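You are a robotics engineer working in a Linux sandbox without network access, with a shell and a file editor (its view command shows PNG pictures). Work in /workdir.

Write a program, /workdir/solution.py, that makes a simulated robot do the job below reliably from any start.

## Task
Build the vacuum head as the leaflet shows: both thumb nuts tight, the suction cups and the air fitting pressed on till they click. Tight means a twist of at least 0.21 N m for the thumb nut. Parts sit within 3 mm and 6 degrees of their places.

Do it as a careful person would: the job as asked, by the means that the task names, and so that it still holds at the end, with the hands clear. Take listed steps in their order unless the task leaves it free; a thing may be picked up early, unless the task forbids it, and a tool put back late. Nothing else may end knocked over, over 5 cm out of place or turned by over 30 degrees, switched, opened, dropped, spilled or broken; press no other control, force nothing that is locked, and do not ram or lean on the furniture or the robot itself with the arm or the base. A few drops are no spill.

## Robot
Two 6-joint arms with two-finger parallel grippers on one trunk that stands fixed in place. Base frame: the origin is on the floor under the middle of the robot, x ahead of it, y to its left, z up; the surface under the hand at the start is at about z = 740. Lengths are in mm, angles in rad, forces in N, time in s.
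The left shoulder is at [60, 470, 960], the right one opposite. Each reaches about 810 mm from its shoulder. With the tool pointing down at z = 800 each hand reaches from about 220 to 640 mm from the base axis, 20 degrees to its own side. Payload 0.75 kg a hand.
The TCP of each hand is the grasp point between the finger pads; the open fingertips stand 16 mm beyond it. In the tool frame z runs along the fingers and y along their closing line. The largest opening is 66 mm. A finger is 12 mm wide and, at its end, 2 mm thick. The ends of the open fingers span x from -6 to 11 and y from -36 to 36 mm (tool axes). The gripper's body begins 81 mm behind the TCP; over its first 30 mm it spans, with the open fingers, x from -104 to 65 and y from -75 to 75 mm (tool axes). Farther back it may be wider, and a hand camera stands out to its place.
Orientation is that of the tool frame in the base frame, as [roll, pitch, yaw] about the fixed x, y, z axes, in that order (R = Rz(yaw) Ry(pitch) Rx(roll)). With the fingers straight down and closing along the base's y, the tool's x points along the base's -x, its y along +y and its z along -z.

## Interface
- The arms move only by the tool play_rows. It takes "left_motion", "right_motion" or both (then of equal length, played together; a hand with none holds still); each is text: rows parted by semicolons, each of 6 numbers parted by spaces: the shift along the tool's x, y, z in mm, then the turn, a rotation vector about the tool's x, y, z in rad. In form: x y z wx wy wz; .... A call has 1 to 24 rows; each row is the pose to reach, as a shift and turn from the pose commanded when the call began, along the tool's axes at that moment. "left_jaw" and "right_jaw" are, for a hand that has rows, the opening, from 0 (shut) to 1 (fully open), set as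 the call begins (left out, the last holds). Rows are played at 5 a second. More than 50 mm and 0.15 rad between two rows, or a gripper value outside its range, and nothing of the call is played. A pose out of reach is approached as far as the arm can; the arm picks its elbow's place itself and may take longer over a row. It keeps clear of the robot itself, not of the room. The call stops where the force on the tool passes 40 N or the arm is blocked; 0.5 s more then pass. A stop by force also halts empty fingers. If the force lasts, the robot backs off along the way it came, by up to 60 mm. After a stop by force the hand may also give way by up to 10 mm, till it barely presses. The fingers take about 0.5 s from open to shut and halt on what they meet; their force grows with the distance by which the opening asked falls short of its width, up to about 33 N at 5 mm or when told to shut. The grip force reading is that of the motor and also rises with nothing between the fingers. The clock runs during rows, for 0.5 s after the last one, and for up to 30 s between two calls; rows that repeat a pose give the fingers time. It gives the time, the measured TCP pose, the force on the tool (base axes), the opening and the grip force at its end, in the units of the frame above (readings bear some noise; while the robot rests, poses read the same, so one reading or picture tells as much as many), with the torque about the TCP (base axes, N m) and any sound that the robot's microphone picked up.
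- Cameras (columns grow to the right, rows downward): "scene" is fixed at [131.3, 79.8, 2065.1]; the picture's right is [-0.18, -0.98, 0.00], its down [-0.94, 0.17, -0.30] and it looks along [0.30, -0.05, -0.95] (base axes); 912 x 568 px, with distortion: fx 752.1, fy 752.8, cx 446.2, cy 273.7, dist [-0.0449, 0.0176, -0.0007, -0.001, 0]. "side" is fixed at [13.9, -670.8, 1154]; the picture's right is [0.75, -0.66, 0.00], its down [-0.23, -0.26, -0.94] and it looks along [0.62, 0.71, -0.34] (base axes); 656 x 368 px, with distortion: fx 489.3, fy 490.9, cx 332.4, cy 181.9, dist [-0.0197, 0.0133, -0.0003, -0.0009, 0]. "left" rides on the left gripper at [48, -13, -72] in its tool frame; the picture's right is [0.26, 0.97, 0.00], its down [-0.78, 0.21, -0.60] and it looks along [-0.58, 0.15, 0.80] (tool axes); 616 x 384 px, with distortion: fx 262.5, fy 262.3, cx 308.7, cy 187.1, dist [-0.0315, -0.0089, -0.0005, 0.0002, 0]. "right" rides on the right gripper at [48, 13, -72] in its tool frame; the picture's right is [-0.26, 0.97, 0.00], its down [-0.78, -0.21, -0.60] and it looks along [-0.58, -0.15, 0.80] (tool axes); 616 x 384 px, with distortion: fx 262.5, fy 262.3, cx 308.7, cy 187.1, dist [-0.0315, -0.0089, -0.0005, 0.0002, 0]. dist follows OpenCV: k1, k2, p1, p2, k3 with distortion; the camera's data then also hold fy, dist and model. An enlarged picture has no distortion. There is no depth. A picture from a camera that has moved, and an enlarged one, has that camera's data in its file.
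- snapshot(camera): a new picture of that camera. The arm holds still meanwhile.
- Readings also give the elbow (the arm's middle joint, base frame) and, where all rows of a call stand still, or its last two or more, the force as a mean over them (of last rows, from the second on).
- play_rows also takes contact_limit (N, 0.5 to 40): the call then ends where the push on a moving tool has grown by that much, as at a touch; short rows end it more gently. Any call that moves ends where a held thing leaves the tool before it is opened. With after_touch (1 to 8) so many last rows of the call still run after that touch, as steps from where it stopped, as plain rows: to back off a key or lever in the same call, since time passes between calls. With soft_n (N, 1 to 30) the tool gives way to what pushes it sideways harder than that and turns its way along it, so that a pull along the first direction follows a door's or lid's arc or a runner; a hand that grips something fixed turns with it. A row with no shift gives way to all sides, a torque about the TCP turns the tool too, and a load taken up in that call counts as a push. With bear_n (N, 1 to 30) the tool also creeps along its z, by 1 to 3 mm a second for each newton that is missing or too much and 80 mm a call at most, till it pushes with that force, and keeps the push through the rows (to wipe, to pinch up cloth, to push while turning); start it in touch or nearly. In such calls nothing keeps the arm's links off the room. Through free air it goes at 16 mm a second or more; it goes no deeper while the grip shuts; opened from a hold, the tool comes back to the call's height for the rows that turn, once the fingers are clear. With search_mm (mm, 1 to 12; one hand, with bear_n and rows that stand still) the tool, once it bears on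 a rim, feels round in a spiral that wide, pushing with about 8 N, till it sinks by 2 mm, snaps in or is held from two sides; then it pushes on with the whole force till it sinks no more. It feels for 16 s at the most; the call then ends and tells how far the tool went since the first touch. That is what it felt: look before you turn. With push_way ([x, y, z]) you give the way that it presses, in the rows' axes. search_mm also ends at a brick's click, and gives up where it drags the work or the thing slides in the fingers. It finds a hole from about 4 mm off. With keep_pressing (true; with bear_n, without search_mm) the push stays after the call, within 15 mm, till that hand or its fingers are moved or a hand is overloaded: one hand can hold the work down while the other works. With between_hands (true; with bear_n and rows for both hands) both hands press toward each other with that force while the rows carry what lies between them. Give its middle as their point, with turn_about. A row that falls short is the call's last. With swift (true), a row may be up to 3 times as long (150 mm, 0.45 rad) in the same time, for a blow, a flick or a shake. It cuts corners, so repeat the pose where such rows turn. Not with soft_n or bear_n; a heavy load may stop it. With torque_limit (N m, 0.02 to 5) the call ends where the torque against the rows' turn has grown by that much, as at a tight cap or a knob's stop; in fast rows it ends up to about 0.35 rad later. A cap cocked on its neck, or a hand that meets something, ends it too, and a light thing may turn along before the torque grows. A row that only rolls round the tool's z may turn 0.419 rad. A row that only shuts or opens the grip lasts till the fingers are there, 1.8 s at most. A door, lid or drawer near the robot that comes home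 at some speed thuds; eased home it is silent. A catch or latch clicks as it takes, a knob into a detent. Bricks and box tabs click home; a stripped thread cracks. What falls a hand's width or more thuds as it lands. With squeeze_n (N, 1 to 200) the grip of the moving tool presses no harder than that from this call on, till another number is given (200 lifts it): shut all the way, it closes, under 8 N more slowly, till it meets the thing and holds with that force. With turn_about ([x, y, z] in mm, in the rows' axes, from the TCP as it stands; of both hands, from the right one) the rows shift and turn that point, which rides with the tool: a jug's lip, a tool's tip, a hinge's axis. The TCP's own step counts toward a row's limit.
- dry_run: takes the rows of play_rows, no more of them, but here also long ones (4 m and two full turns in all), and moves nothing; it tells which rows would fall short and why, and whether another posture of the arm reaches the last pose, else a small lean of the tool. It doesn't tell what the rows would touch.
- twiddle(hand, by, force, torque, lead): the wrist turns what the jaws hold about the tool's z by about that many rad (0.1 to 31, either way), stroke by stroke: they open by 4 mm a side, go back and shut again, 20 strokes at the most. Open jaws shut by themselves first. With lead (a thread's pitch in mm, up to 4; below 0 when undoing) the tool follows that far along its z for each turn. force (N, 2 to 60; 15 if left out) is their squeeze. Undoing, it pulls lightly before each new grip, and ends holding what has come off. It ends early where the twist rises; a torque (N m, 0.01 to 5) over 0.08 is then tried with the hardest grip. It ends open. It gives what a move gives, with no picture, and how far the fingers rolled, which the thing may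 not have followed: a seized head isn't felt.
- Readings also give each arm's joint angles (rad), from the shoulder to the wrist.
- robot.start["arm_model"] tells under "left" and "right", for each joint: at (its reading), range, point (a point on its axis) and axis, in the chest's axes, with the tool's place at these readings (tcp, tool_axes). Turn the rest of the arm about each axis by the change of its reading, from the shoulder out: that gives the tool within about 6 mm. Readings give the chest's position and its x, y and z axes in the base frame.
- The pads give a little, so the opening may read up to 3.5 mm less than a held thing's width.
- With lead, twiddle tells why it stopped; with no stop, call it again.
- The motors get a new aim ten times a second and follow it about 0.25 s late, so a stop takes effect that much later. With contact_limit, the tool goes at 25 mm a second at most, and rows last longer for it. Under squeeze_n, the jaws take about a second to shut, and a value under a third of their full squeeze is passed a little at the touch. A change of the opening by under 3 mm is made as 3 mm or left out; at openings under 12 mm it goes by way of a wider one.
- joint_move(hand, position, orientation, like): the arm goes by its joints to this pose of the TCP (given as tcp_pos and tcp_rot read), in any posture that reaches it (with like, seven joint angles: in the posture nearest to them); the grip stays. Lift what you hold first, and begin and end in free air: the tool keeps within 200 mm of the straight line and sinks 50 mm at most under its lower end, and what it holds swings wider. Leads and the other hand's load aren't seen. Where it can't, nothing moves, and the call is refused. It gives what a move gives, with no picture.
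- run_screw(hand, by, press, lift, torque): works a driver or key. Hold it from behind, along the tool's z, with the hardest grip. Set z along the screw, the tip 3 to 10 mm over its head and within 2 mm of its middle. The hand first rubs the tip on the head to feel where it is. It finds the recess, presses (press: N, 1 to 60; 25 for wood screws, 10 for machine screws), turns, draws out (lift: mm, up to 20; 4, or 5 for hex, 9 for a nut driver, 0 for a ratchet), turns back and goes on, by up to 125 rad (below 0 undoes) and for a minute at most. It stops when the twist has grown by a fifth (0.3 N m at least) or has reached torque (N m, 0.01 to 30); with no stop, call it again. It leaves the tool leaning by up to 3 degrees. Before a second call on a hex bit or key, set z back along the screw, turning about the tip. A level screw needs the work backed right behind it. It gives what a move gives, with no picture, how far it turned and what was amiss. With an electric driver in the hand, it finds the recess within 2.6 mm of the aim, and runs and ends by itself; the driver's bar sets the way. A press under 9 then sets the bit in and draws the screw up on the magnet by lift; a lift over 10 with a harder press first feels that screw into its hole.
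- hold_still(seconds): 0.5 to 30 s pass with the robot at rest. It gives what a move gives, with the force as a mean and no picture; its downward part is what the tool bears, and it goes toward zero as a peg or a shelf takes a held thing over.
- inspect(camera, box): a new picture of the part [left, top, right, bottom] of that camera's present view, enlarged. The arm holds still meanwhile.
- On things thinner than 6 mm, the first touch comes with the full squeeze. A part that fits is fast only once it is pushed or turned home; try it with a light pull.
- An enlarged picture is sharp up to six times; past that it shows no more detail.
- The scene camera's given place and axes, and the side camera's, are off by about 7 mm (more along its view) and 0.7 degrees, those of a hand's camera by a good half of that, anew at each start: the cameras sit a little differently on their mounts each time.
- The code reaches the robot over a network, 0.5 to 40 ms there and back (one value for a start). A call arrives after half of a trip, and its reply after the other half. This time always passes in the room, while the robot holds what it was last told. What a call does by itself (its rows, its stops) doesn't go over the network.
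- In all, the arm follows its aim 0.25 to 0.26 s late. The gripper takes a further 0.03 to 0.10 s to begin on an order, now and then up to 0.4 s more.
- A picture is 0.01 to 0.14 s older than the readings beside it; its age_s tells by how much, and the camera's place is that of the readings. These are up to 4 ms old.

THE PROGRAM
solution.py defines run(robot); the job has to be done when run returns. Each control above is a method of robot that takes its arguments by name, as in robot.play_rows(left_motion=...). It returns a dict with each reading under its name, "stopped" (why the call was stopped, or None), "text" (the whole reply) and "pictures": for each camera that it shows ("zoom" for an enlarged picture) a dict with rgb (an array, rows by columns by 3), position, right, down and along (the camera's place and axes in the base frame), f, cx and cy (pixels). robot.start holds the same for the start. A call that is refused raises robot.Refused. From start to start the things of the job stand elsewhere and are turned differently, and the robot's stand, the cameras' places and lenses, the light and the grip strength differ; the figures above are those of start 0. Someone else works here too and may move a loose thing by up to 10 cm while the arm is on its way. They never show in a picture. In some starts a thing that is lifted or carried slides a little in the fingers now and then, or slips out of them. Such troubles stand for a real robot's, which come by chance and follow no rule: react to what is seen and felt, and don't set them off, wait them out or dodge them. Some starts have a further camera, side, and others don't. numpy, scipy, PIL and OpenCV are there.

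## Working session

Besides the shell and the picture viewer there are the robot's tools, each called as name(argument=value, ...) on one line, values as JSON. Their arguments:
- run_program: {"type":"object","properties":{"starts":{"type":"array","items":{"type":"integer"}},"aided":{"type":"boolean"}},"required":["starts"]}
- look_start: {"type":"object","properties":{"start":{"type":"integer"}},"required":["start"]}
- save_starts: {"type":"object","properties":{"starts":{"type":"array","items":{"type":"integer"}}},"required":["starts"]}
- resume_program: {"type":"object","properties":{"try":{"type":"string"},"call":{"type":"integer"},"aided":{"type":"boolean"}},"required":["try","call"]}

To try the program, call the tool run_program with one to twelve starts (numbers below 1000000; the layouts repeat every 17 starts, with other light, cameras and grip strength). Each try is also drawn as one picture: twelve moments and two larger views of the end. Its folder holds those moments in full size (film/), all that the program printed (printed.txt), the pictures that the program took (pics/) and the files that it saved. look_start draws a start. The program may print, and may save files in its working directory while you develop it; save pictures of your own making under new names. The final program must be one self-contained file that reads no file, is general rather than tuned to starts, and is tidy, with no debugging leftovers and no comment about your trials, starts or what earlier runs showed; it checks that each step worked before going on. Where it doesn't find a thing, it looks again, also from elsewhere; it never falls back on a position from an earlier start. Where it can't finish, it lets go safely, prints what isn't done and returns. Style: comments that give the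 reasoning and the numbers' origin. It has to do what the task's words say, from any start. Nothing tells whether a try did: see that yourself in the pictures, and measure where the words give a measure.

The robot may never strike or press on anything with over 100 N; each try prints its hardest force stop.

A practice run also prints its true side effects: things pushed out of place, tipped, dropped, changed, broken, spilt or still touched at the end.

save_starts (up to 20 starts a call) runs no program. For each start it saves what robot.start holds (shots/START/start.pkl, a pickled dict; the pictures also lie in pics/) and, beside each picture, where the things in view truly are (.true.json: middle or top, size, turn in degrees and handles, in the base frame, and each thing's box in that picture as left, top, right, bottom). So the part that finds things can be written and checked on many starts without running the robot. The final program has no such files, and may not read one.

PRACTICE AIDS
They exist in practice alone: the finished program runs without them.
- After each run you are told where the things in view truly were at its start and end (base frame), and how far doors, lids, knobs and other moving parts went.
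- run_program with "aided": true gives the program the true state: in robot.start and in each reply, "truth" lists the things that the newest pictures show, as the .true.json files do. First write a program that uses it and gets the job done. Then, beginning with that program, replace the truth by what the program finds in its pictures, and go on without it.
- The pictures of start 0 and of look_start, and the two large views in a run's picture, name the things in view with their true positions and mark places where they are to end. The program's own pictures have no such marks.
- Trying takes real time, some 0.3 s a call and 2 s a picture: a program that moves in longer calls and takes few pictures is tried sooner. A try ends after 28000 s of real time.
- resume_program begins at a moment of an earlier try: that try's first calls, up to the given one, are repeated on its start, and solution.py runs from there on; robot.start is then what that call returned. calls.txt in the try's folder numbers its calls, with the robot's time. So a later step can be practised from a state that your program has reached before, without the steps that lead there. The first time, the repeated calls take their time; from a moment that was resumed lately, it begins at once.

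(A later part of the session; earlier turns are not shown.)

```bash
cd /workdir/dev; cat f_bench.py h_site.py
```

```text
# ---------------------------------------------------------------- what is where

RIGID = spread(0.01, 0.001)
SEATED = spread((0.3, 0.3, 0.2), (0.4, 0.4, 0.3))  # a part in its socket or place: the fits have 0.3 mm of play
PLACED = spread((0.4, 0.4, 1.2), (0.7, 0.7, 15))   # a part on its mate, at a height that the pictures have to tell
TIP = np.array([4.0, 0.0, 15.8])                   # the middle of the fingertips, in the tool frame
FINGER_BOX = [170, 70, 450, 244]                   # of a hand's picture: where the fingertips show
CLOSE_BOX = [148, 16, 468, 216]                    # and what lies just beyond them
LAYOUT = pose((450, 0, TABLE_Z))                   # the middle of the bench
LOOSE = ("flange", "block", "keeper", "holder", "nut", "nut", "cup", "cup", "cup")
PLATES = ("block", "keeper")
ROUND = ("plunger", "nut", "cup", "fitting")
# How far a part that has fallen may be tipped (degrees): a plate stands on its long edge,
# a round part lies on two of its rims or stands on its head.
FALLS = {"block": [90], "keeper": [90], "plunger": [90, 94.6], "nut": [90, 180], "cup": [77.3, 90, 180], "fitting": [90]}


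class Part(Thing):
    """A part lies on the bench (base None) or at `offset` from its base: another part or a hand.
    While it is lost, it is put at the origin, where it is in nothing's way."""

    def __init__(self, kind):
        super().__init__(kind, flat_pose(0, 0, 0, -math.pi / 2))
        self.tips = np.array([0] + FALLS.get(kind, [])) * DEG
        self.home = None  # the base and the seat where it was last, or was about to be set
        self.lose()

    @property
    def fallen(self):
        return tilt_of(self.pose) > 45 * DEG

    def resting(self, place, yaw, tip=0.0):
        """Its pose on the bench with its middle over a place, tipped about its own x."""
        T = pose(turn=rot((0, 0, yaw)) @ rot((tip, 0, 0))) @ pose(-self.shape.middle)
        return shifted(T, *place[:2], TABLE_Z - apply(T, self.shape.corners)[:, 2].min())

    def lay(self, doubt, T=None):
        """On the bench, within `doubt` mm of a pose or else of where it is believed."""
        T = self.pose if T is None else T
        tip = self.tips[np.abs(self.tips - tilt_of(T)).argmin()]
        self.base, self.astray = None, False
        self.pose = self.offset = self.resting(apply(T, self.shape.middle), yaw_of(T), tip)
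        self.sigma = spread((doubt, doubt, 0.02), (0.01, 0.01, 8 if self.kind in ROUND else 0.6 * doubt))

    def fix(self, base, sigma, offset=None):
        self.base, self.astray, self.sigma = base, False, sigma
        self.offset = inverse(base.pose) @ self.pose if offset is None else offset
        self.pose = base.pose @ self.offset

    def lose(self):
        self.lay(5.0, flat_pose(0, 0, 0, yaw_of(self.pose)))
        self.astray, self.expected, self.matched = True, 0, 0

    @property
    def lost(self):
        return self.astray or isinstance(self.base, Part) and self.base.lost

    def seen(self):
        return self.support > 0.55 and self.matched > 15

    def missed(self):
        return self.support <= 0.55 and self.expected > 25


class View:
    """The joint fit of a hand and the parts to one picture of that hand's camera."""

    def __init__(self, bench, arm, picture):
        self.picture, self.hand = picture, bench.hands[arm]
        self.camera, self.screens = Thing("camera", self.hand.pose @ arm.mount), bench.fingers(arm, self.hand)
        self.parts = [part for part in bench.known() if part.base is self.hand or part.base not in bench.hands.values()]
        self.ties = [Tie(self.hand, None, arm.doubt())] + [Tie(thing, self.hand, RIGID) for thing in [self.camera] + self.screens]
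        # Until a hand has seen it, the whole layout may be off by 35 mm, as the overhead camera's aim is.
        self.layout = None if bench.anchored else Thing("layout", LAYOUT)
        if self.layout:
            self.ties.append(Tie(self.layout, None, spread((20, 20, 0.01), (0.01, 0.01, 0.8))))
        self.own = {part: Tie(part, part.base or self.layout, part.sigma) for part in self.parts}
        self.things = [tie.thing for tie in self.ties] + self.parts
        self.zoom = 1.6 if picture.f > 400 else 1.0

    def group(self, part):
        return [other for other in self.parts if part in (other, other.base)]

    def state(self):
        return [(thing, dict(vars(thing))) for thing in self.things]

    def score(self):
        return sum(part.matched for part in self.parts if part.base is not self.hand)

    def all_ties(self, parts, stiff):
        """While the search is wide, what rests on a part stays with it."""
        return self.ties + [Tie(part, part.base, RIGID, self.own[part].offset) if stiff and part.base in parts else self.own[part]
                            for part in parts]

    def fit(self, reaches, left_out=()):
        parts, screens = [part for part in self.parts if part not in left_out], self.screens + list(left_out)
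        fit_edges(self.picture, self.camera, parts, self.all_ties(parts, True), screens, self.zoom * np.array(reaches))
        self.edges = fit_edges(self.picture, self.camera, parts, self.all_ties(parts, False), screens, self.zoom * np.array((2.5, 2)))

    def fit_all(self, adrift):
        """Parts that fit badly are hunted for near by, and left out if that doesn't help."""
        if adrift:
            rigid = [Tie(part, self.own[part].base, RIGID) for part in self.parts]
            align_roughly(self.picture, self.camera, self.parts, self.screens, self.ties + rigid, 12)
        prior = self.state()
        self.fit((8, 6, 4))
        groups = [self.group(part) for part in self.parts if part.base is None]
        for group in sorted(groups, key=lambda group: -sum(part.expected for part in group)):
            if sum(part.expected for part in group) > 25 and share_matched(group) < 0.75:
                self.hunt_for(group, prior)
        missed = [part for group in groups for part in group if part.missed() or group_missed(group)]
        if missed and len(missed) < len(self.parts):
            self.fit((4,), missed)
        for group in groups:  # what rests on a part bears that part out as well
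            base = next(part for part in group if part.base is None)
            base.expected, base.matched = (sum(getattr(part, name) for part in group if part is base or part not in missed)
                                           for name in ("expected", "matched"))

    def roam(self, base, heights):
        """Move a part, and what rests on it, to where it fits best within 12 mm and 10 degrees."""
        steps, group = np.arange(-12, 12.1, 1.5), self.group(base)
        turns = grid([0], [0], [0] if base.kind in ROUND and not base.fallen else np.arange(-10, 10.1, 1.25) * DEG)
        held = [part for part in self.parts if part.base is self.hand]
        move = hunt(self.picture, self.camera, group, self.screens + held, base.middle, turns, grid(steps, steps, heights))
        for part in group:
            part.pose = move @ part.pose

    def hunt_for(self, group, prior):
        """Set out again from the group's old place, and from the hand's too unless something else bears the hand out."""
        before, score = self.state(), self.score()
        sure = any(part.support > 0.75 and part.matched > 60 and part.base is not self.hand and part not in group for part in self.parts)
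        for thing, old in prior:
            if thing in group or not sure:
                thing.pose = old["pose"]
        base = next(part for part in group if part.base is None)
        self.roam(base, (-2.5, 0, 2.5))
        tie = self.own[base]
        self.own[base] = Tie(base, tie.base, np.maximum(tie.sigma, np.abs(difference(base.pose, tie.offset)) * (1, 1, 0, 0, 0, 1)), tie.offset)
        self.fit((4, 3) if sure else (6, 4))
        if self.score() <= score:
            self.own[base] = tie
            for thing, old in before:
                vars(thing).update(old)


def share_matched(parts):
    return sum(part.matched for part in parts) / max(1, sum(part.expected for part in parts))


def group_missed(parts):
    return share_matched(parts) <= 0.55 and sum(part.expected for part in parts) > 25


class Bench:
    """The parts, kept up to date by the pictures."""

    def __init__(self, robot, arms):
        self.robot, self.hands = robot, {arm: Thing("hand", arm.tool) for arm in arms}
        self.parts = [Part(kind) for kind in LOOSE]
        for x, kind, z in zip(SOCKETS, ["plunger"] * 3 + ["fitting"], (4, 4, 4, 8)):
            part = Part(kind)
            part.home = self.one("holder"), flat_pose(x, 0, z)
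            part.fix(part.home[0], SEATED, part.home[1])
            self.parts.append(part)
        self.overhead = Thing("camera", Picture(robot.start["pictures"]["scene"]).pose)
        self.anchored = False  # whether a hand's picture has put the overhead camera's aim right
        self.view = None

    def all(self, kind):
        return [part for part in self.parts if part.kind == kind]

    def one(self, kind):
        return self.all(kind)[0]

    def known(self):
        return [part for part in self.parts if not part.lost]

    def update(self):
        """Let each part follow what it rests on or is held by."""
        for arm, hand in self.hands.items():
            hand.pose = arm.tool
        for _ in range(2):
            for part in self.parts:
                part.pose = part.base.pose @ part.offset if part.base else part.offset

    def from_overhead(self):
        return Picture(self.robot.snapshot(camera="scene")["pictures"]["scene"]), self.overhead.pose

    def sightings(self, part, picture, camera_pose):
        """Where a picture may show a lost part on the bench, apart from the known ones: (score, pose), likeliest first."""
        colours = colour_maps(picture, camera_pose)
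        riders = [other for other in self.parts if other.base is part and part.kind == "flange"]
        # What is built on the flange hides its colour.
        own = colours[part.shape.colour] if part.shape.colour and not riders else ~colours["bench"]
        taken = [other.middle[:2] for other in self.known() if other.base is None]
        shapes, found = [(np.eye(4), part.shape)] + [(rider.offset, rider.shape) for rider in riders], []
        for tip in part.tips[:2]:
            rest = shifted(part.resting((0, 0), 0, tip), z=-TABLE_Z)
            solids = [apply(rest @ offset, corners) for offset, shape in shapes for corners, _ in shape.solids]
            for score, place, yaw in find_on_bench(picture, camera_pose, own, colours["bench"], solids, 5):
                if all(norm(place - other) > 18 for other in taken):
                    found.append((score, part.resting(place, yaw_of(part.pose) + wrap(yaw - yaw_of(part.pose), math.pi), tip)))
        return sorted(found, key=lambda sighting: -sighting[0])

    def survey(self):
        """Find the loose parts in the overhead picture. Those that don't show plainly stay lost."""
        picture, camera_pose = self.from_overhead()
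        for part in self.parts:
            for score, T in self.sightings(part, picture, camera_pose) if part.astray else ():
                if score > 0.62 and tilt_of(T) < DEG:  # a part scores over 0.7, anything else under 0.55
                    part.lay(5.0, T)
                    break
        self.update()
        found = self.known()
        if found:
            fit_edges(picture, self.overhead, found, [Tie(part, part.base, part.sigma) for part in found], reaches=(4, 2.5, 2))
        for part in found:
            if part.base is None:
                part.lay(4.0)  # this camera's scale is off by up to 2 %
        self.update()

    def choose(self, part, offsets, favour=0):
        """Of several ways that a part may sit, adopt the one that the last hand picture bears out best;
        the first is favoured by so many edge points. Returns the share of its edges that the picture has."""
        view, fits = self.view, []
        group = [other for other in self.parts if part in (other, other.base)]
        screens = view.screens + [other for other in view.parts if other not in group]
        for offset in offsets:
            part.offset = offset
            self.update()
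            if part.base is None and part.kind in ROUND:
                view.roam(part, [0])
            fit_edges(view.picture, view.camera, group, [Tie(other, other.base, other.sigma) for other in group],
                      screens, view.zoom * np.array((3, 2)))
            merit = sum(2 * other.matched - other.expected for other in group) + favour * (offset is offsets[0])
            fits.append((merit, share_matched(group) * (part.matched > 15), part.pose))
        _, share, part.pose = max(fits, key=lambda fit: fit[0])
        part.fix(part.base, part.sigma) if part.base else part.lay(part.sigma[0])
        self.update()
        return share

    def fingers(self, arm, hand):
        # Pressed pads read narrower than what they hold, so a finger may lie a little farther out.
        return [Thing("finger", hand.pose @ pose((0, side * arm.width / 2, 0)), FINGERS[side]) for side in (-1, 1)]

    def calibrate(self, arm):
        """Find where the camera sits on the hand from the fingers' edges, at three openings over the bench.
        It is off by 4 mm or so, at times by 10. Returns whether it was found."""
        given, found, steps = arm.mount, [], np.arange(-13.5, 13.6, 1.5)
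        for opening in (40, 20, FULL_OPENING):
            arm.jaws(opening)
            picture = Picture(self.robot.inspect(camera=arm.side, box=FINGER_BOX)["pictures"]["zoom"])
            camera, fingers = Thing("camera", given), self.fingers(arm, Thing("hand", np.eye(4)))
            camera.pose = inverse(hunt(picture, camera, fingers, [], TIP, np.zeros((1, 3)), grid(steps, steps, steps))) @ given
            fit_edges(picture, camera, fingers, [Tie(camera, None, spread(4, 0.4), given)], reaches=(16, 12, 8, 6, 4, 3))
            if min(finger.support for finger in fingers) > 0.9:  # a fit to the fingers' cut-outs gets up to 0.8
                found.append(camera.pose)
        if found:
            arm.mount = nudged(given, np.median([difference(T, given) for T in found], 0))
        return bool(found)

    def look(self, arm, close=False):
        """Take a picture with the hand's camera, and fit the hand and the parts to it.
        Returns whether the hand's pose was found."""
        reply = self.robot.inspect(camera=arm.side, box=CLOSE_BOX) if close else self.robot.snapshot(camera=arm.side)
        picture = Picture(reply["pictures"]["zoom" if close else arm.side])
        arm.listen(reply)
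        self.update()
        hand = self.hands[arm]
        if arm.held:
            self.find_in_hand(picture, arm)
        self.view = view = View(self, arm, picture)
        if not view.parts:
            return False
        view.fit_all(arm.adrift)
        found = any(part.seen() and part.base is not hand for part in view.parts)
        if found:
            arm.correct(hand.pose)
            for part in view.parts:
                if part.base is None and part.seen():
                    sharper = max(0.7, 2 * part.doubt[:2].max()) if part.support > 0.75 else math.inf  # things get nudged by 0.7
                    part.lay(min(part.sigma[0], sharper))
                elif part.base is None and view.layout:
                    part.pose = view.layout.pose @ inverse(LAYOUT) @ part.offset
                    part.lay(part.sigma[0])
                elif part.base and part.seen() and part.sigma is not SEATED:
                    part.offset = inverse(part.base.pose) @ part.pose
            if view.layout:
                self.overhead.pose, self.anchored = view.layout.pose @ inverse(LAYOUT) @ self.overhead.pose, True
        self.update()
        return found

    def find_in_hand(self, picture, arm):
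        """Fit the held part alone. If that goes badly, it may have slid or swivelled between the pads."""
        hand, part = self.hands[arm], arm.held
        camera, before, fits = Thing("camera", hand.pose @ arm.mount), part.pose, []
        screens = self.fingers(arm, hand) + [p for p in self.parts if p is not part and norm(p.place - part.place) < 110]
        for again in (False, True):
            part.pose = before
            if again:
                turns, shifts = grid([0], np.arange(-15, 15.1, 1.5) * DEG, [0]), grid(range(-6, 7), [0], range(-6, 13))
                part.pose = hunt(picture, camera, [part], screens, apply(hand.pose, TIP), *(
                    steps @ hand.pose[:3, :3].T for steps in (turns, shifts))) @ before
            fit_edges(picture, camera, [part], [Tie(part, hand, part.sigma)], screens, np.array([5, 3, 2]) * picture.f / 260)
            if part.seen():
                fits.append((part.support - 0.1 * again, again, part.pose))
                if part.support > 0.8:
                    break
        part.pose = max(fits)[2] if fits else before
        part.fix(hand, part.sigma)


# ---------------------------------------------------------------- the work site

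BENCH_EDGE = 240.0  # x of the bench's near edge, with 1 cm to spare
UPRIGHT_REACH = 560.0  # from a shoulder: 606 mm of links, less what a wrist that reads 5 degrees off may need, and a bend


def outline(part):
    """Points round a part, seen from above."""
    if part.kind in ROUND:
        return part.place[:2] + polygon(part.shape.radius, 12)
    return apply(part.pose, skin(part.shape.solids[0][0][::2], 12))[:, :2]


def flange_gap(site, points):
    """How far points lie from the flange's bar and disc, were it at `site`."""
    local = np.abs((points - site[:2, 3]) @ site[:2, :2])
    return np.minimum(np.linalg.norm(np.maximum(local - (96, 25), 0), axis=1), np.linalg.norm(local, axis=1) - 56)


def good_site(site, left, right, margin=0.0):
    """The right hand must stand upright over both studs to turn the nuts, the left one reach the middle."""
    return (max(span(right, stud) for stud in apply(site, [(x, 0, 0) for x in STUDS])) < UPRIGHT_REACH + margin
            and span(left, site[:3, 3]) < UPRIGHT_REACH + 15 + margin
            and apply(site, SHAPES["flange"].solids[0][0])[:, 0].min() > BENCH_EDGE - margin / 2)


def choose_site(bench, left, right, turn_cost):
    """The nearest good site for the flange with room round it and on the way, and the small parts that have to make room."""
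    flange = bench.one("flange")
    loose = [part for part in bench.known() if part.base is None and part is not flange]
    points = np.vstack([outline(part) for part in loose])
    owner = np.concatenate([[i] * len(outline(part)) for i, part in enumerate(loose)])
    small = np.array([part.kind in ROUND for part in loose])
    choices = []
    for x, y, degrees in grid(range(290, 421, 10), range(-80, 81, 10), range(-110, 1, 5)):
        site = flat_pose(x, y, TABLE_Z, degrees * DEG)
        if good_site(site, left, right):
            way = np.min([flange_gap(between(flange.pose, site, share), points) for share in np.linspace(0.15, 1, 8)], 0)
            gaps = np.full(len(loose), 99.0)
            np.minimum.at(gaps, owner, way)
            blocking = gaps < 14
            cost = (norm(site[:2, 3] - flange.place[:2]) + abs(degrees + 45)
                    + turn_cost * abs(wrap(degrees * DEG - yaw_of(flange.pose))) / DEG + 4 * np.maximum(0, 35 - gaps[~blocking]).sum()
                    + np.where(small, 250, 2000)[blocking].sum())
            choices.append((cost, len(choices), site, [part for part, hit in zip(loose, blocking & small) if hit]))
    return min(choices)[2:]


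def choose_spot(bench, part, arm, site, room=45):
    """The nearest place in easy reach where a part has `room` round it, from the others and from the flange's way to `site`."""
    flange = bench.one("flange")
    spots = grid(range(280, 620, 10), range(-450, 451, 10), [0])[:, :2]
    gaps = cKDTree(np.vstack([outline(other) for other in bench.parts if other is not part])).query(spots)[0]
    for share in np.linspace(0, 1, 8):
        gaps = np.minimum(gaps, flange_gap(between(flange.pose, site, share), spots) - 15)
    spans = np.linalg.norm(spots - arm.shoulder[:2], axis=1)
    costs = (np.linalg.norm(spots - part.place[:2], axis=1) + 20 * np.maximum(0, room + part.shape.radius - gaps)
             + 20 * np.maximum(0, np.abs(spans - 430) - 100))
    return spots[costs.argmin()]
```

```bash
cd /workdir/dev; cat i_fit.py j_job.py
```

```text
# ---------------------------------------------------------------- fitting a part to the head

# How high above its seat a part first meets its mate, and how much deeper it is surely caught.
RIMS = {"block": (STUD_TOP - FLANGE_TOP, 5), "plunger": (BLOCK_HEIGHT, 4), "keeper": (26, 8), "nut": (10.3, 2.2),
        "cup": (NIPPLE, 3), "fitting": (SPIGOT, 3)}
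PUSH_FITS = ("cup", "fitting")
PUSHES = (6, 12, 17, 22, 26, 30, 33)  # N: push fits take up to 30, and the robot stops at 40


class Mating:
    """Brings the held part onto its seat, a pose in the flange's frame."""

    def __init__(self, hand, seat):
        self.hand, self.arm, self.bench, self.part = hand, hand.arm, hand.bench, hand.arm.held
        self.flange, self.seat = hand.bench.one("flange"), seat
        self.rim, self.depth = RIMS[self.part.kind]
        self.heading = self.choose_heading()

    def choose_heading(self):
        """As near to straight out from the shoulder as leaves the opened fingers room among the other parts."""
        radial = bearing(self.arm, self.flange.place)
        if self.part.kind in PLATES:
            return radial
        others, choices = [part for part in self.bench.parts if part is not self.part], []
        above = TABLE_Z + self.seat[2, 3] + (BLOCK_HEIGHT if self.part.kind == "plunger" else 0)
        for degrees in range(-120, 121, 15):
            tools = [offer(self.part, self.flange.pose @ self.seat, radial + degrees * DEG, lift) for lift in (0, self.rim + 30)]
            if all(self.arm.joints_for(tool, bend=0.3) is not None for tool in tools):
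                gap = clearance(tools[0], GRIPS[self.part.kind][1] + 8, others, above)
                choices.append((0.1 * abs(degrees) + 4 * max(0, 8 - gap), radial + degrees * DEG))
        if not choices:
            raise Trouble("the %s arm doesn't reach the %s's place" % (self.arm.side, self.part.kind))
        return min(choices)[1]

    @property
    def foot(self):
        return self.part.offset[:3, 3]

    def goal(self, lift):
        return offer(self.part, self.flange.pose @ self.seat, self.heading, lift)

    def lift(self):
        return -self.arm.error(self.goal(0), self.foot)[2]

    def miss(self):
        return norm(self.arm.error(self.goal(0), self.foot)[:2])

    def tilt(self):
        return tilt_of(self.arm.tool @ self.part.offset)

    def look(self, close=True):
        self.hand.check_hold()
        self.hand.see(self.flange, close)

    def line_up(self):
        self.hand.travel(self.goal(self.rim + 30))
        self.look(close=False)
        self.arm.move(self.goal(self.rim + 12), step=8)
        self.look()

    def hover(self, offset=(0, 0)):
        """Come to rest just over the mate."""
        arm, turn = self.arm, (0.25 if self.part.kind in PLATES else 3) * DEG
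        arm.move(shifted(self.goal(self.rim + 7), *offset), step=5)
        arm.settle(shifted(self.goal(self.rim + 4), *offset), self.foot, across=1.0, height=2.0, turn=2 * turn)
        self.look()
        arm.settle(shifted(self.goal(self.rim + 3.5), *offset), self.foot, across=0.5, height=2.0, turn=turn)

    def caught(self, leeway):
        self.flange.lay(2.5)  # it slides easily
        self.look()
        higher_end = self.lift() + STUDS[1] * self.tilt() - 2 if self.part.kind in PLATES else 0
        return max(self.lift(), higher_end) < self.rim - self.depth + leeway and self.miss() < 3 and self.tilt() < 7 * DEG

    def back_off(self):
        self.arm.move(self.goal(self.rim + 13), step=5, free=False)
        self.look()

    def engage(self):
        """Set the part on. A round part that misses feels for its mate; a plate would swivel in the fingers
        and jam if it did, so it is set down anew, after three misses round about. Returns whether it went on."""
        self.part.home = self.flange, self.seat
        for offset in [(0, 0)] * 3 + list(polygon(1.0, 4)):
            self.hover(offset)
            self.arm.sink(shifted(self.goal(self.rim - self.depth - 0.5), *offset), self.foot, self.depth + 1.2)
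            if self.caught(1.0):
                return True
            if self.part.kind not in PLATES and abs(self.lift() - self.rim) < 2.5:
                self.arm.search(3, 5)
                if self.caught(1.7):
                    return True
            self.back_off()
        return False

    def lower(self):
        """Down to the seat, a centimetre at a time. A plate that is off centre catches on the studs where their
        thread ends: it is then lifted a little and centred again. Close to the seat a part may as well drop."""
        arm = self.arm
        for _ in range(20):
            went = arm.sink(self.goal(max(-1.5, self.lift() - 11)), self.foot)
            self.flange.lay(2.0)
            self.look()
            if self.lift() < (1.2 if went else 7):
                return
            if not went or self.tilt() > 1.3 * DEG:
                arm.move(self.goal(self.lift() + (0 if went else 4)), step=3, free=False)
                self.look()
                arm.settle(self.goal(self.lift()), self.foot, across=0.4, turn=0.25 * DEG, tries=3, free=False)

    def press_home(self):
        """Press ever harder till it clicks."""
        for newtons in PUSHES:
            if not self.arm.clicked:
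                self.arm.press(self.goal(self.lift()), self.foot, newtons)
                self.flange.lay(2.0)
                self.look()


def push(hand, part):
    """Press a part that has stopped short of its seat home with the shut fingertips:
    a plate at its higher end, between the plungers and the stud, anything else on its top."""
    arm, flange = hand.arm, part.base
    point = np.array([math.copysign(55, part.pose[2, 0]) if part.kind in PLATES else 0, 0, part.shape.high[2]])
    turn = downward(bearing(arm, part.place))

    def goal(above):
        return pose(apply(part.pose, point) + UP * above - turn @ TIP, turn)

    hand.travel(goal(45), 0)
    hand.see(flange)
    arm.move(goal(14), step=8)
    hand.see(flange, close=True)
    arm.move(goal(7), step=5)
    arm.settle(goal(4), TIP, across=0.7, turn=3 * DEG)
    arm.sink(goal(-RIMS[part.kind][0] - 3), TIP)
    for newtons in PUSHES + (36,) if part.kind in PUSH_FITS else PUSHES[:2]:
        if not arm.clicked:
            arm.press(shifted(goal(0), z=-arm.error(goal(0), TIP)[2]), TIP, newtons)
    arm.relax()
    arm.move(shifted(arm.tool, z=30), step=8, free=False)


SWEEP = 2.4         # a stroke rolls the wrist from -SWEEP to SWEEP, which keeps it 0.6 rad off its stops
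PITCH = 1.25        # of the M8 studs
NUT_OPENING = 40.0  # 6 mm clear of the nut on each side, and as much of the next plunger
# N m: the 0.21 asked for, and room for the reading's error of 0.02. A weak grip lets the nut
# slip near the first figure, so later grips ask for less.
TIGHT = (0.30, 0.28, 0.26)


class Screwing:
    """Runs a nut down its stud stroke by stroke, upright over it, and tightens it."""

    def __init__(self, hand, nut, seat):
        self.hand, self.arm, self.nut, self.seat, self.flange = hand, hand.arm, nut, seat, nut.base
        self.idle = []  # the twist read while the nut ran free: mostly the wrist's own friction

    def lift(self):
        return self.nut.offset[2, 3] - self.seat[2, 3]

    def goal(self, heading, above=0.0, inset=0.0):
        """The fingertips 4 mm up the nut, whose axis lies `inset` along the tool's x."""
        place = apply(self.flange.pose, self.seat[:3, 3]) + UP * (max(0, self.lift() / 2) + 4 + TIP[2] + above)
        return pose(place, downward(heading)) @ pose((-inset, 0, 0))

    def centre(self, across, inset=0.0):
        arm = self.arm
        self.flange.lay(2.5)
        self.hand.see(self.flange, close=True)
        goal = self.goal(yaw_of(arm.tool) + math.pi, inset=inset)
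        if norm(difference(goal, arm.tool)[3:]) > 1.3 * DEG:
            arm.move(goal, step=3)
        arm.settle(goal, np.array([0, 0, 10.0]), across=across, height=1.6, turn=1.0, tries=4)

    def grip(self, roll, inset=0.0):
        """Take the nut with the wrist rolled so. Returns that roll as it reads."""
        self.centre(2.0)
        self.arm.roll(roll - self.arm.q[5])
        self.centre(0.9, inset)
        self.arm.jaws(0)
        if not self.hand.grips(self.nut):
            raise Trouble("the fingers missed the nut on its stud")
        return self.arm.q[5]

    def release(self, start):
        turned = self.arm.q[5] - start
        self.nut.offset = self.nut.offset @ flat_pose(0, 0, -min(self.lift(), turned * PITCH / (2 * math.pi)), -turned)
        self.arm.relax()
        self.arm.jaws(NUT_OPENING)

    def stroke(self):
        """Returns whether the nut ran free. Near the seat it goes slower, as a stop takes 0.25 s to act."""
        start = self.grip(-SWEEP)
        free = self.arm.roll(SWEEP - start, 0.4 if self.lift() > 2 else 0.22, torque_limit=0.15)
        if free:
            self.idle.append(self.arm.twist())
        self.release(start)
        return free

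    def tighten(self, wanted):
        """Turn on by 2 degrees at a time till the mean of three readings shows the twist. The tool's axis runs along
        the pads' edge, where a hard twist would squeeze the nut out; for this short turn it can lie in their middle."""
        arm, twists = self.arm, []
        start, width = self.grip(-0.4, inset=3.0), arm.width
        while len(twists) < 20 and arm.width > width - 1.5:
            arm.roll(0.035, 0.018)
            twists.append(arm.twist() - (np.median(self.idle) if self.idle else 0.06))
            if len(twists) >= 3 and np.mean(twists[-3:]) > wanted:
                break
        self.release(start)
        return np.mean(twists[-3:]) > wanted

    def run(self):
        arm, heading = self.arm, bearing(self.arm, self.flange.place)
        self.hand.travel(self.goal(heading, 45), NUT_OPENING)
        self.hand.see(self.flange)
        arm.move(self.goal(heading, 20), step=8)
        self.hand.see(self.flange, close=True)
        arm.move(self.goal(heading, 2), step=5)
        # The wrist's friction alone ends a stroke now and then, so well above the seat it takes two stops in a row.
        stops, wanted = int(self.lift() < 1.5), iter(TIGHT)
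        for _ in range(16):  # 7 mm of thread take 8 strokes
            if stops > (self.lift() > 3.5) and self.tighten(next(wanted, TIGHT[-1])):
                arm.move(shifted(arm.tool, z=30), step=8)
                return
            stops = 0 if self.stroke() else stops + 1
        raise Trouble("the nut didn't come tight")


# ---------------------------------------------------------------- the job

KEEPER_SEAT = FLANGE_TOP + BLOCK_HEIGHT
# The leaflet's steps in its order: the kind of part, and its seat on the flange.
STEPS = ([("block", flat_pose(0, 0, FLANGE_TOP))]
         + [("plunger", flat_pose(x, 0, FLANGE_TOP)) for x in GUIDES[::-1]]
         + [("keeper", flat_pose(0, 0, KEEPER_SEAT))]
         + [("nut", flat_pose(x, 0, KEEPER_SEAT + KEEPER_HEIGHT)) for x in STUDS]
         + [("cup", flat_pose(x, 0, FLANGE_TOP + PLUNGER_HEIGHT - NIPPLE)) for x in GUIDES]
         + [("fitting", flat_pose(0, BOSS_Y, BOSS_TOP - SPIGOT))])
TOLERANCE = 3.0  # the task's


class Job:
    def __init__(self, robot):
        self.arms = [Arm(robot, side) for side in ("left", "right")]
        self.bench = Bench(robot, self.arms)
        self.left, self.right = self.hands = [Hand(arm, self.bench) for arm in self.arms]
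        self.flange, self.done = self.bench.one("flange"), []

    def use(self, hand):
        """Only one hand is over the bench at a time."""
        for other in self.hands:
            if other is not hand:
                other.park()
        return hand

    def nearest(self, part):
        """The empty hand that is nearest to a part."""
        return self.use(min(self.hands, key=lambda hand: (hand.arm.held is not None, span(hand.arm, part.place))))

    def hand_for(self, part, site=None):
        """The empty hand with the better grip on a part; None if none reaches it."""
        costs = [math.inf if hand.arm.held else hand.choose_grip(part, site)[0] + 0.01 * span(hand.arm, part.place)
                 for hand in self.hands]
        return self.use(self.hands[int(np.argmin(costs))]) if min(costs) < math.inf else None

    def prepare(self):
        """Survey the bench from overhead, then let each hand find its camera and itself."""
        self.use(None)
        self.bench.survey()
        for hand, side in zip(self.hands, (1, -1)):
            for x, y in ((350, 380), (290, 450), (300, 80)):
                self.use(hand).travel(pose((x, side * y, 900), downward(0)))
                if self.bench.calibrate(hand.arm):
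                    break
            place = LAYOUT[:2, 3] + (-90, side * 120)
            hand.travel(pose((*place, 920), downward(bearing(hand.arm, place))))
            hand.look()
        for part in self.bench.parts:
            if part.astray or part.kind in ("flange", "holder") and not self.confirm(part):
                self.find(part)

    def confirm(self, part):
        """Look at a part on the bench from close by. Returns whether it is there. From afar the two ends
        of the flange and of the holder look alike, and so do the ways that a round part may lie."""
        hand = self.nearest(part)
        seen = hand.view(part)
        if part.kind in ROUND:
            hand.look(close=True)
            poses = [part.resting(part.middle, yaw * DEG, tip) for tip in part.tips for yaw in (range(0, 360, 20) if 0 < tip < 3 else [0])]
            seen = self.bench.choose(part, poses, favour=15) > 0.7 and hand.look(close=True)
        elif seen and part.kind not in PLATES:
            self.bench.choose(part, [part.offset, part.offset @ flat_pose(0, 0, 0, math.pi)], favour=15)
            hand.look()
        if not (seen and part.seen()):
            part.lose()
        return not part.lost

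    def shows_at_home(self, part, hand):
        """Look whether a part is on the seat that is its home, and at what height. If not, it is lost."""
        seat = part.home[1]
        hand.view(part)
        hand.look(close=True)
        if self.bench.choose(part, [seat @ flat_pose(0, 0, lift) for lift in np.arange(0, RIMS[part.kind][0] + 1, 1.5)]) < 0.65:
            part.lose()
        return not part.lost

    def lookouts(self):
        """Pictures of the whole bench with their cameras' poses: from overhead, then from the hands."""
        self.use(None)
        yield self.bench.from_overhead()
        for hand, side in zip(self.hands, (1, -1)):
            for y in () if hand.arm.held else (120, 380):
                self.use(hand).travel(pose((320, side * y, 980), downward(0)), FULL_OPENING)
                hand.look()
                yield self.bench.view.picture, hand.arm.tool @ hand.arm.mount

    def find_at_home(self, part):
        """If the part doesn't show there, its base may have been moved with it."""
        base, seat = part.home
        for _ in range(2):
            part.fix(base, PLACED, seat)
            if base.lost and not self.find(base):
                break
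            if self.shows_at_home(part, self.nearest(part)):
                return True
            if self.confirm(base):
                break
        part.lose()
        return False

    def find(self, part):
        """Look for a lost part at its home, then all over the bench. Returns whether it was found."""
        if part.home and self.find_at_home(part):
            return True
        for picture, camera_pose in self.lookouts():
            for score, T in self.bench.sightings(part, picture, camera_pose)[:4]:
                if score > 0.35:
                    part.lay(5.0, T)
                    self.bench.update()
                    if self.confirm(part):
                        return True
        return False

    def need(self, part):
        if part.lost and not self.find(part):
            raise Trouble("the %s can't be found" % part.kind)

    def place_flange(self):
        """Slide the flange to where both arms can work on it, clearing small parts out of its way first."""
        for attempt in range(6):
            self.need(self.flange)
            if good_site(self.flange.pose, *self.arms, margin=15):
                return
            site, blocking = choose_site(self.bench, *self.arms, turn_cost=8 if attempt else 0.3)
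            for part in blocking:
                hand = self.fetch(part)
                hand.put_down(choose_spot(self.bench, part, hand.arm, site))
                self.need(part)
            hand = self.hand_for(self.flange, site)
            if hand:
                hand.drag(self.flange, site)
        raise Trouble("the flange doesn't come within reach")

    def put_away(self, hand):
        """Set down what a hand holds, with room for the gripper's body to lean beside it."""
        self.use(hand).put_down(choose_spot(self.bench, hand.arm.held, hand.arm, self.flange.pose, room=75))

    def empty_hands(self, keep=None):
        for hand in self.hands:
            if hand.arm.held not in (None, keep):
                self.put_away(hand)

    def fetch(self, part):
        """Returns the hand that then holds the part. One that has fallen is first stood up."""
        for _ in range(6):
            hand = next((hand for hand in self.hands if hand.arm.held is part), None)
            if hand is None:
                self.need(part)
                hand = self.hand_for(part)
                if hand is None:
                    self.nearest(part).rake(part)
                    continue
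                hand.pick(part)
            if not part.fallen:
                return hand
            self.put_away(hand)
        raise Trouble("the %s can't be taken" % part.kind)

    def attach(self, part, seat):
        """Set a part on its mate and as far down as it goes; a nut stays where its thread begins."""
        self.place_flange()
        hand = self.fetch(part)
        for arm in self.arms:
            arm.clicked = False
        mating = Mating(self.use(hand), seat)
        mating.line_up()
        if not mating.engage():
            if part.kind in ROUND:  # a new grip may help
                self.put_away(hand)
            raise Trouble("the %s didn't find its way on" % part.kind)
        if part.kind in PUSH_FITS:
            mating.press_home()
        elif part.kind != "nut":
            mating.lower()
        part.fix(self.flange, PLACED, seat @ flat_pose(0, 0, max(0, mating.lift())))
        hand.let_go(part)
        return hand

    def gap(self, part, hand):
        """Look how high above its seat a part has stayed."""
        self.flange.lay(2.5)
        if not self.shows_at_home(part, hand):
            raise Trouble("the %s doesn't show on the head" % part.kind)
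        return part.offset[2, 3] - part.home[1][2, 3]

    def loose(self, part):
        """A push fit reaches its seat before it snaps, so only the click tells."""
        return part.kind in PUSH_FITS and not any(arm.clicked for arm in self.arms)

    def step(self, part, seat):
        self.empty_hands(keep=part)
        self.need(self.flange)
        self.need(part)
        gap = self.gap(part, self.nearest(part) if part.base is self.flange else self.attach(part, seat))
        if part.kind == "nut":
            self.place_flange()
            Screwing(self.use(self.right), part, seat).run()
            gap = self.gap(part, self.right)
        elif gap > TOLERANCE - 1 or self.loose(part):  # the pictures are good to 1 mm
            push(self.use(self.right), part)
            gap = self.gap(part, self.right)
        if gap > TOLERANCE or self.loose(part):
            raise Trouble("the %s is not home" % part.kind)
        part.fix(self.flange, SEATED, flat_pose(*seat[:3, 3], yaw_of(part.offset) * (part.kind == "nut")))
        self.done.append(part)

    def persist(self, action, *arguments):
        """What goes wrong mostly does so by chance, so each step gets several tries."""
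        for attempt in range(7, -1, -1):
            try:
                for hand in self.hands if attempt < 7 else ():
                    hand.withdraw()
                return action(*arguments)
            except Trouble as trouble:
                if not attempt:
                    raise
                print("Trying again:", trouble)

    def build(self):
        self.persist(self.prepare)
        for kind, seat in STEPS:
            self.persist(self.step, next(part for part in self.bench.all(kind) if part not in self.done), seat)

    def leave(self):
        """Set down what is still held, and take the hands away."""
        for hand in self.hands:
            hand.withdraw()
        self.empty_hands()
        self.use(None)


def run(robot):
    job = Job(robot)
    try:
        job.build()
    except Trouble as trouble:
        print("Not finished, as %s. Not done: %s." % (trouble, ", ".join(kind for kind, _ in STEPS[len(job.done):])))
    try:
        job.persist(job.leave)
    except Trouble as trouble:
        print("The hands are not clear, as %s." % trouble)
```

```bash
cd /workdir/dev; cat dbg.py fa.py fb.py fc.py sum.sh; ls ../runs | tail -30
```

```text
# ---- debugging (not part of the final file)
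import pickle as _pk, time as _tm
np.set_printoptions(precision=2, suppress=True, linewidth=220)
_N = [0]
import builtins as _b
def print(*a, **k):
    with open('trace.txt', 'a') as f: _b.print(*a, file=f)
    if a and str(a[0]).startswith(('Trying', 'Not ', 'The ')): _b.print(*a)
def _overlay(pic, edges):
    im = np.clip(pic.rgb, 0, 255).astype(np.uint8).copy()
    if edges is not None:
        for p, t, e in zip(edges.pixels, edges.trust, edges.misses()):
            c = (255, 0, 255) if t == 0 else (0, 255, 0) if abs(e) < 1.5 else (255, 255, 0)
            cv2.circle(im, tuple(int(v) for v in np.round(p * 16)), 9, c, -1, cv2.LINE_AA, 4)
    return im
_look = Bench.look
def look(self, arm, *a, **k):
    before = arm.tool.copy(); t0 = _tm.process_time()
    idx = lambda b: None if b is None else self.parts.index(b) if b in self.parts else 'hand' if b is self.hands[arm] else 'other'
    pre = dict(parts=[(p.kind, p.offset.copy(), p.sigma.copy(), idx(p.base)) for p in self.parts], anchored=self.anchored, close=bool(a and a[0] or k.get('close')),
               tool=arm.tool.copy(), doubt=arm.doubt(), seen_at=arm.seen_at, adrift=arm.adrift)
    r = _look(self, arm, *a, **k); _N[0] += 1
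    d = difference(arm.tool, before)
    if not self.view.parts: return r
    cv2.imwrite('L%03d.jpg' % _N[0], _overlay(self.view.picture, self.view.edges)[..., ::-1], [1, 92])
    _pk.dump(dict(pre=pre, rgb=np.clip(self.view.picture.rgb, 0, 255).astype(np.uint8), K=self.view.picture.K, side=arm.side, tool=arm.tool, mount=arm.mount, width=arm.width,
                  parts=[(p.kind, p.pose, p.support, p.matched, p.base.kind if p.base else None) for p in self.parts]), open('L%03d.pkl' % _N[0], 'wb'))
    print('  L%d %s t=%.0f %.1fs %s corr' % (_N[0], arm.side[0], arm.reply['clock'], _tm.process_time()-t0, '' if r else 'FAIL'), d[:3].round(1), (d[3:] / DEG).round(1),
          ' '.join('%s%.1f/%d' % (p.kind[:2], p.support, p.matched) for p in self.parts if p.matched>10 or p.missed()),
          ('held %s %s' % (arm.held.offset[:3, 3], arm.held.offset[:2, 2] / DEG)) if arm.held else '')
    return r
Bench.look = look
_read = Arm.read
def read(self, reply):
    _read(self, reply)
    if reply.get('stopped'): print('  STOP', reply['stopped'][:150])
    for l in reply.get('text','').split('\n'):
        if l and ': [' not in l and not l.startswith(('clock','left_','right_','chest','stopped in','stops so far')): print('  TEXT', l[:400])
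Arm.read = read
_LOG = []
_play, _lose = Arm.play, Arm.lose_aim
def _rec(self, what):
    J = self.forward(self.q)[1]; w = np.r_[self.reply[self.side + '_force'], np.array(self.reply[self.side + '_ft_torque']) * 1000]
    _LOG.append(dict(what=what, side=self.side, t=self.reply['clock'], aim=self.aim.copy(), q=self.q.copy(), way=self.way.copy(), slack=self.slack.copy(), tau=J.T @ w / 1000, w=w, held=self.held and self.held.kind))
    _pk.dump(_LOG, open('log.pkl', 'wb'))
def play(self, aims, opening=None, free=True, **o):
    r = _play(self, aims, opening, free, **o); _rec(self, 'free' if free else 'touch'); return r
def lose(self):
    _rec(self, 'lost ' + str(self.reply['stopped'])[:12]); _lose(self)
Arm.play, Arm.lose_aim = play, lose
def _trace(cls, name, after=None, before=None):
    f = getattr(cls, name)
    def g(self, *a, **k):
        if before: print(before(self, *a))
        r = f(self, *a, **k)
        if after: print(after(self, r, *a))
        return r
    setattr(cls, name, g)
def _say(what):
    def f(m, r, *a):
        A = m.arm; return '   %s%s: t %.0f lift %.1f (rim %.0f) err %s tilt %.1f F %s w %.1f' % (what, '' if r is None else ' ' + str(r), A.reply['clock'], m.lift(), m.rim,
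            (A.error(m.goal(0), m.foot) * (1, 1, 1, 1 / DEG))[[0, 1, 3]].round(1), m.tilt() / DEG, A.force, A.width)
    return f
for _n in ('hover', 'caught', 'lower'): _trace(Mating, _n, _say(_n))
_ml = Mating.look
def _mlook(self, close=True):
    _ml(self, close)
    if self.lift() < self.rim - 1 or self.part.kind in ('cup', 'fitting') and self.lift() < self.rim + 1.5: print(_say('seen')(self, None))
Mating.look = _mlook
_trace(Mating, 'choose_heading', lambda m, r: '   heading %.0f' % ((r - bearing(m.arm, m.flange.place)) / DEG))
_trace(Job, 'step', before=lambda j, k, s: '== %s %s t=%.0f' % (k.kind, s[:3, 3], max(h.arm.reply['clock'] for h in j.hands)))
_trace(Job, 'attach', lambda j, r, p, s: '   attached %s at %s support %.2f/%d; flange %s %.1f' % (p.kind, p.offset[:3, 3], p.support, p.matched, j.flange.place[:2], yaw_of(j.flange.pose) / DEG))
_trace(Hand, 'close_on', lambda h, r, p, *_: '   gripped %s by %s w %.1f lean %.0f' % (p.kind, h.arm.side, h.arm.width, (math.pi - tilt_of(h.arm.tool)) / DEG))
_trace(Job, 'find', lambda b, r, p: '   find %s %s %s %.0f' % (p.kind, r, p.place, yaw_of(p.pose) / DEG))
_trace(Job, 'confirm', lambda b, r, p: '   confirm %s %s %s %.0f tip %.0f' % (p.kind, r, p.place, yaw_of(p.pose) / DEG, tilt_of(p.pose) / DEG))
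_trace(Job, 'gap', lambda b, r, p, h: '   gap %s %.1f' % (p.kind, r))
_trace(Bench, 'choose', lambda b, r, p, o, **k: '   choose %s %.2f %s' % (p.kind, r, p.offset[:3, 3]))
_trace(Bench, 'sightings', lambda b, r, p, *_: '   sightings %s %s' % (p.kind, ['%.2f %s %.0f' % (s, T[:2, 3], tilt_of(T) / DEG) for s, T in r[:3]]))
_push = push
def push(h, p):
    print('   pushing', p.kind); _push(h, p)
_trace(Arm, 'search', lambda a, r, *_: '   searched')
_trace(Arm, 'press', lambda a, r, g, p, n: '   press %d F %s' % (n, a.force))
_trace(Hand, 'rake', lambda h, r, p: '   raked'); _trace(Hand, 'put_down', lambda h, r, p: '   put down %s' % p); _trace(Hand, 'drag', lambda h, r, f, s: '   dragged to %s %.0f' % (s[:2, 3], yaw_of(s) / DEG))
_roll = Arm.roll
def roll(self, angle, *a, **k):
    r = _roll(self, angle, *a, **k)
    if angle > 0: print('   roll %.2f %s q6 %.3f lag %.3f twist %.2f w %.1f F %s' % (angle, r, self.q[5], self.aim[5] - self.q[5], self.twist(), self.width, self.force))
    return r
Arm.roll = roll
_trace(Screwing, 'centre', lambda s, r, a, *_: '   centre %.1f nut %s yaw %.0f err %s flange %s %.1f' % (a, s.nut.offset[:3, 3], yaw_of(s.nut.offset) / DEG, (difference(s.goal(yaw_of(s.arm.tool) + math.pi), s.arm.tool) * [1, 1, 1, 57, 57, 57])[:5].round(1), s.flange.place[:2], yaw_of(s.flange.pose) / DEG))


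# ---- fault injection A
_once = set()
def once(k):
    if k in _once: return False
    _once.add(k); print('The fault', k); return True
_sight = Bench.sightings
_cnt = [0]
def sightings(self, part, picture, camera_pose):
    r = _sight(self, part, picture, camera_pose)
    if part is self.all('cup')[2] and picture.width > 800: return []
    return r
Bench.sightings = sightings
_pick = Hand.pick
def pick(self, part):
    _pick(self, part)
    if part.kind in ('block', 'nut', 'cup') and once('drop ' + part.kind):
        self.arm.jaws(min(66, self.arm.width + 14)); self.arm.jaws(0); self.check_hold()
Hand.pick = pick
_ph = Mating.press_home
def press_home(self):
    if not once('nopress ' + self.part.kind): _ph(self)
Mating.press_home = press_home
_low = Mating.lower
def lower(self):
    if not once('nolower ' + self.part.kind): _low(self)
Mating.lower = lower


# ---- resume helper: the head is built up to the nuts
def build(self):
    b = self.bench
    self.use(None)
    self.flange.lay(5.0, flat_pose(347, -35, TABLE_Z, -40 * DEG))
    b.one('holder').lay(5.0, flat_pose(590, -265, TABLE_Z, -79 * DEG))
    for kind, seat in STEPS[:7]:
        p = next(part for part in b.all(kind) if part not in self.done); p.fix(self.flange, SEATED, seat); self.done.append(p)
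    for p, xy in zip(b.all('cup'), ((467, -205), (423, -200), (448, -334))): p.lay(5.0, flat_pose(*xy, TABLE_Z))
    b.update(); b.overhead.pose = shifted(b.overhead.pose, 5.5, 15)
    for hand, side in zip(self.hands, (1, -1)):
        self.use(hand).travel(pose((350, side * 380, 900), downward(0))); b.calibrate(hand.arm)
        place = LAYOUT[:2, 3] + (-90, side * 120)
        hand.travel(pose((*place, 920), downward(bearing(hand.arm, place)))); hand.look()
    for kind, seat in STEPS[7:8]:
        self.persist(self.step, next(part for part in self.bench.all(kind) if part not in self.done), seat)
Job.build = build
_run = run
class Proxy:
    def __init__(s, robot):
        s.r = robot; s.start = dict(robot.start); s.start['pictures'] = {}
        for c in ('left', 'right', 'scene'): s.start['pictures'][c] = robot.snapshot(camera=c)['pictures'][c]
        if 'arm_model' not in s.start: print('The model is missing', list(s.start))
    def __getattr__(s, n): return getattr(s.r, n)
def run(robot): _run(Proxy(robot))


# ---- fault injection C: drop round parts and fetch them again
def build(self):
    self.persist(self.prepare)
    rng = np.random.default_rng(int(self.flange.place[0] * 10))
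    b = self.bench
    for part in [b.all('cup')[0], b.all('plunger')[0], b.all('nut')[0], b.one('fitting'), b.all('cup')[1], b.all('nut')[1]]:
        print('== %s' % part.kind)
        try:
            hand = self.persist(self.fetch, part); arm = hand.arm
            place = choose_spot(b, part, arm, self.flange.pose, room=60)
            for _ in range(50):
                lean = rng.uniform(45, 70) if part.kind in ('nut', 'cup') else rng.uniform(-25, 40)
                turn = downward(bearing(arm, place) + rng.uniform(-2, 2), lean * DEG)
                T = pose(np.r_[place, TABLE_Z + rng.uniform(45, 70)] - turn @ TIP, turn)
                if hand.reaches(T) and hand.reaches(shifted(T, z=100), 0.25) and headroom(T) > 15: break
            hand.travel(T); arm.jaws(60); arm.jaws(60); arm.held = None; part.lose()
            hand = self.persist(self.fetch, part)
            print('The %s is held, lean %.0f' % (part.kind, (math.pi - tilt_of(hand.arm.tool)) / DEG))
            self.put_away(hand)
        except Trouble as t:
            print('Not got: %s' % t); self.empty_hands()
Job.build = build
#!/bin/bash
# one-line-per-step summary of the last N runs
cd /workdir; for d in $(ls -d runs/* | grep "^runs/$1"); do echo "## $d"; python3 - $d <<'P'
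import sys,re
out=[];cur=None
import os,glob
f=(glob.glob(sys.argv[1]+'/**/trace.txt',recursive=True)+[sys.argv[1]+'/printed.txt'])[0]
for l in open(f):
    if l.startswith('=='): out.append('\n '*(l.split()[1] in('nut',) and 'nut' not in ''.join(out[-40:]))+' |'+l.split()[1][:2]+' ')
    elif 'caught' in l: out.append('+' if 'True' in l else '-')
    elif 'searched' in l: out.append('s')
    elif 'seen:' in l: out.append('.')
    elif 'roll 4' in l or 'roll 5' in l: out.append('r' if 'True' in l else 'R')
    elif 'roll 0.0' in l: last=l.split('twist')[1].split()[0]; out.append('T'+last) if not out[-1].startswith('T') else out.__setitem__(-1,'T'+last)
    elif 'press ' in l and l.strip().startswith('press'): n=l.split()[1]; out.append('p'+n)
    elif 'heard' in l: out.append('('+l.split('heard:')[1].strip()+')')
    elif 'dragged' in l: out.append('D')
    elif 'pushing' in l: out.append('PUSH')
    elif l.startswith('   gap'): out.append('g'+l.split()[2])
    elif l.startswith('   find'): out.append('F' if 'True' in l else 'F!')
    elif 'raked' in l: out.append('RAKE')
    elif 'put down' in l: out.append('PUT')
    elif 'STOP' in l and 'force on' in l: out.append('STOP')
    elif 'Trying again' in l or 'Not finished' in l or 'Error' in l: out.append('\n   ['+l.strip()+'] ')
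t=''.join(out); t=re.sub(r'(p\d+\.)+(?=\(snap)','',t); print(t)
P
done
026_start14
026_start15
026_start16
026_start18
026_start19
026_start30
026_start6
026_start9
027_start10
027_start11
027_start14
028_start40
028_start41
028_start42
028_start43
029_start1
029_start42
030_start102
030_start103
030_start104
030_start105
030_start106
030_start107
030_start108
030_start109
030_start110
031_start109
032_start109
033_start102
033_start105
```

```bash
cd /workdir/runs; ls 033_start102 | head; f=$(find 033_start102 -name trace.txt); grep -n "==" $f; grep -v "^  L" $f | sed -n '/== nut/,/== fitting/p' | cut -c1-200 | head -70
```

```text
L001.jpg
L001.pkl
L002.jpg
L002.pkl
L003.jpg
L003.pkl
L004.jpg
L004.pkl
L005.jpg
L005.pkl
20:== cup
61:== plunger
106:== nut
126:== fitting
153:== cup
201:== nut
== nut
   gripped nut by right w 25.6 lean 0
   sightings nut ['0.82 [454. -82.] 90', '0.73 [456. -78.] 0', '0.14 [200. 334.] 0']
   choose nut 0.97 [455.57 -73.97 740.  ]
   confirm nut True [455.41 -74.18 740.  ] -10 tip 0
   find nut True [455.41 -74.18 740.  ] -10
   gripped nut by right w 25.1 lean 0
The nut is held, lean 0
   put down [ 370. -130.]
== fitting
== nut
   gripped nut by right w 26.2 lean 0
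   sightings nut ['0.41 [ 376. -378.] 90', '0.40 [ 380. -372.] 0', '0.14 [200. 334.] 0']
   choose nut 0.94 [ 385.25 -367.57  754.  ]
   confirm nut True [ 385.22 -367.58  754.  ] -72 tip 90
   find nut True [ 385.22 -367.58  754.  ] -72
   gripped nut by right w 24.9 lean 0
   put down [ 330. -280.]
   gripped nut by right w 24.9 lean 0
   put down [ 340. -270.]
   gripped nut by right w 24.9 lean 0
   put down [ 350. -260.]
   gripped nut by right w 24.9 lean 1
   put down [ 360. -250.]
   gripped nut by right w 24.9 lean 0
   put down [ 370. -240.]
   gripped nut by right w 24.9 lean 0
   put down [ 380. -240.]
Trying again: the nut can't be taken
   gripped nut by right w 24.9 lean 0
   put down [ 380. -240.]
   gripped nut by right w 24.9 lean 0
   put down [ 380. -240.]
   gripped nut by right w 24.9 lean 0
   put down [ 380. -240.]
   gripped nut by right w 24.9 lean 1
   put down [ 380. -240.]
   gripped nut by right w 24.9 lean 0
   put down [ 380. -240.]
   gripped nut by right w 24.9 lean 1
   put down [ 380. -240.]
Trying again: the nut can't be taken
   gripped nut by right w 24.9 lean 1
   put down [ 380. -240.]
   gripped nut by right w 24.9 lean 1
   put down [ 380. -240.]
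   gripped nut by right w 24.9 lean 0
   put down [ 380. -240.]
   gripped nut by right w 24.9 lean 0
   put down [ 380. -240.]
   gripped nut by right w 24.9 lean 0
   put down [ 380. -240.]
   gripped nut by right w 24.9 lean 0
   put down [ 380. -240.]
Trying again: the nut can't be taken
   gripped nut by right w 24.9 lean 0
   put down [ 380. -240.]
   gripped nut by right w 24.9 lean 0
   put down [ 380. -240.]
   gripped nut by right w 24.9 lean 0
   put down [ 380. -240.]
   gripped nut by right w 24.9 lean 0
   put down [ 380. -240.]
   gripped nut by right w 24.9 lean 1
   put down [ 380. -240.]
   gripped nut by right w 24.9 lean 0
   put down [ 380. -240.]
Trying again: the nut can't be taken
   gripped nut by right w 24.9 lean 0
   put down [ 380. -240.]
```

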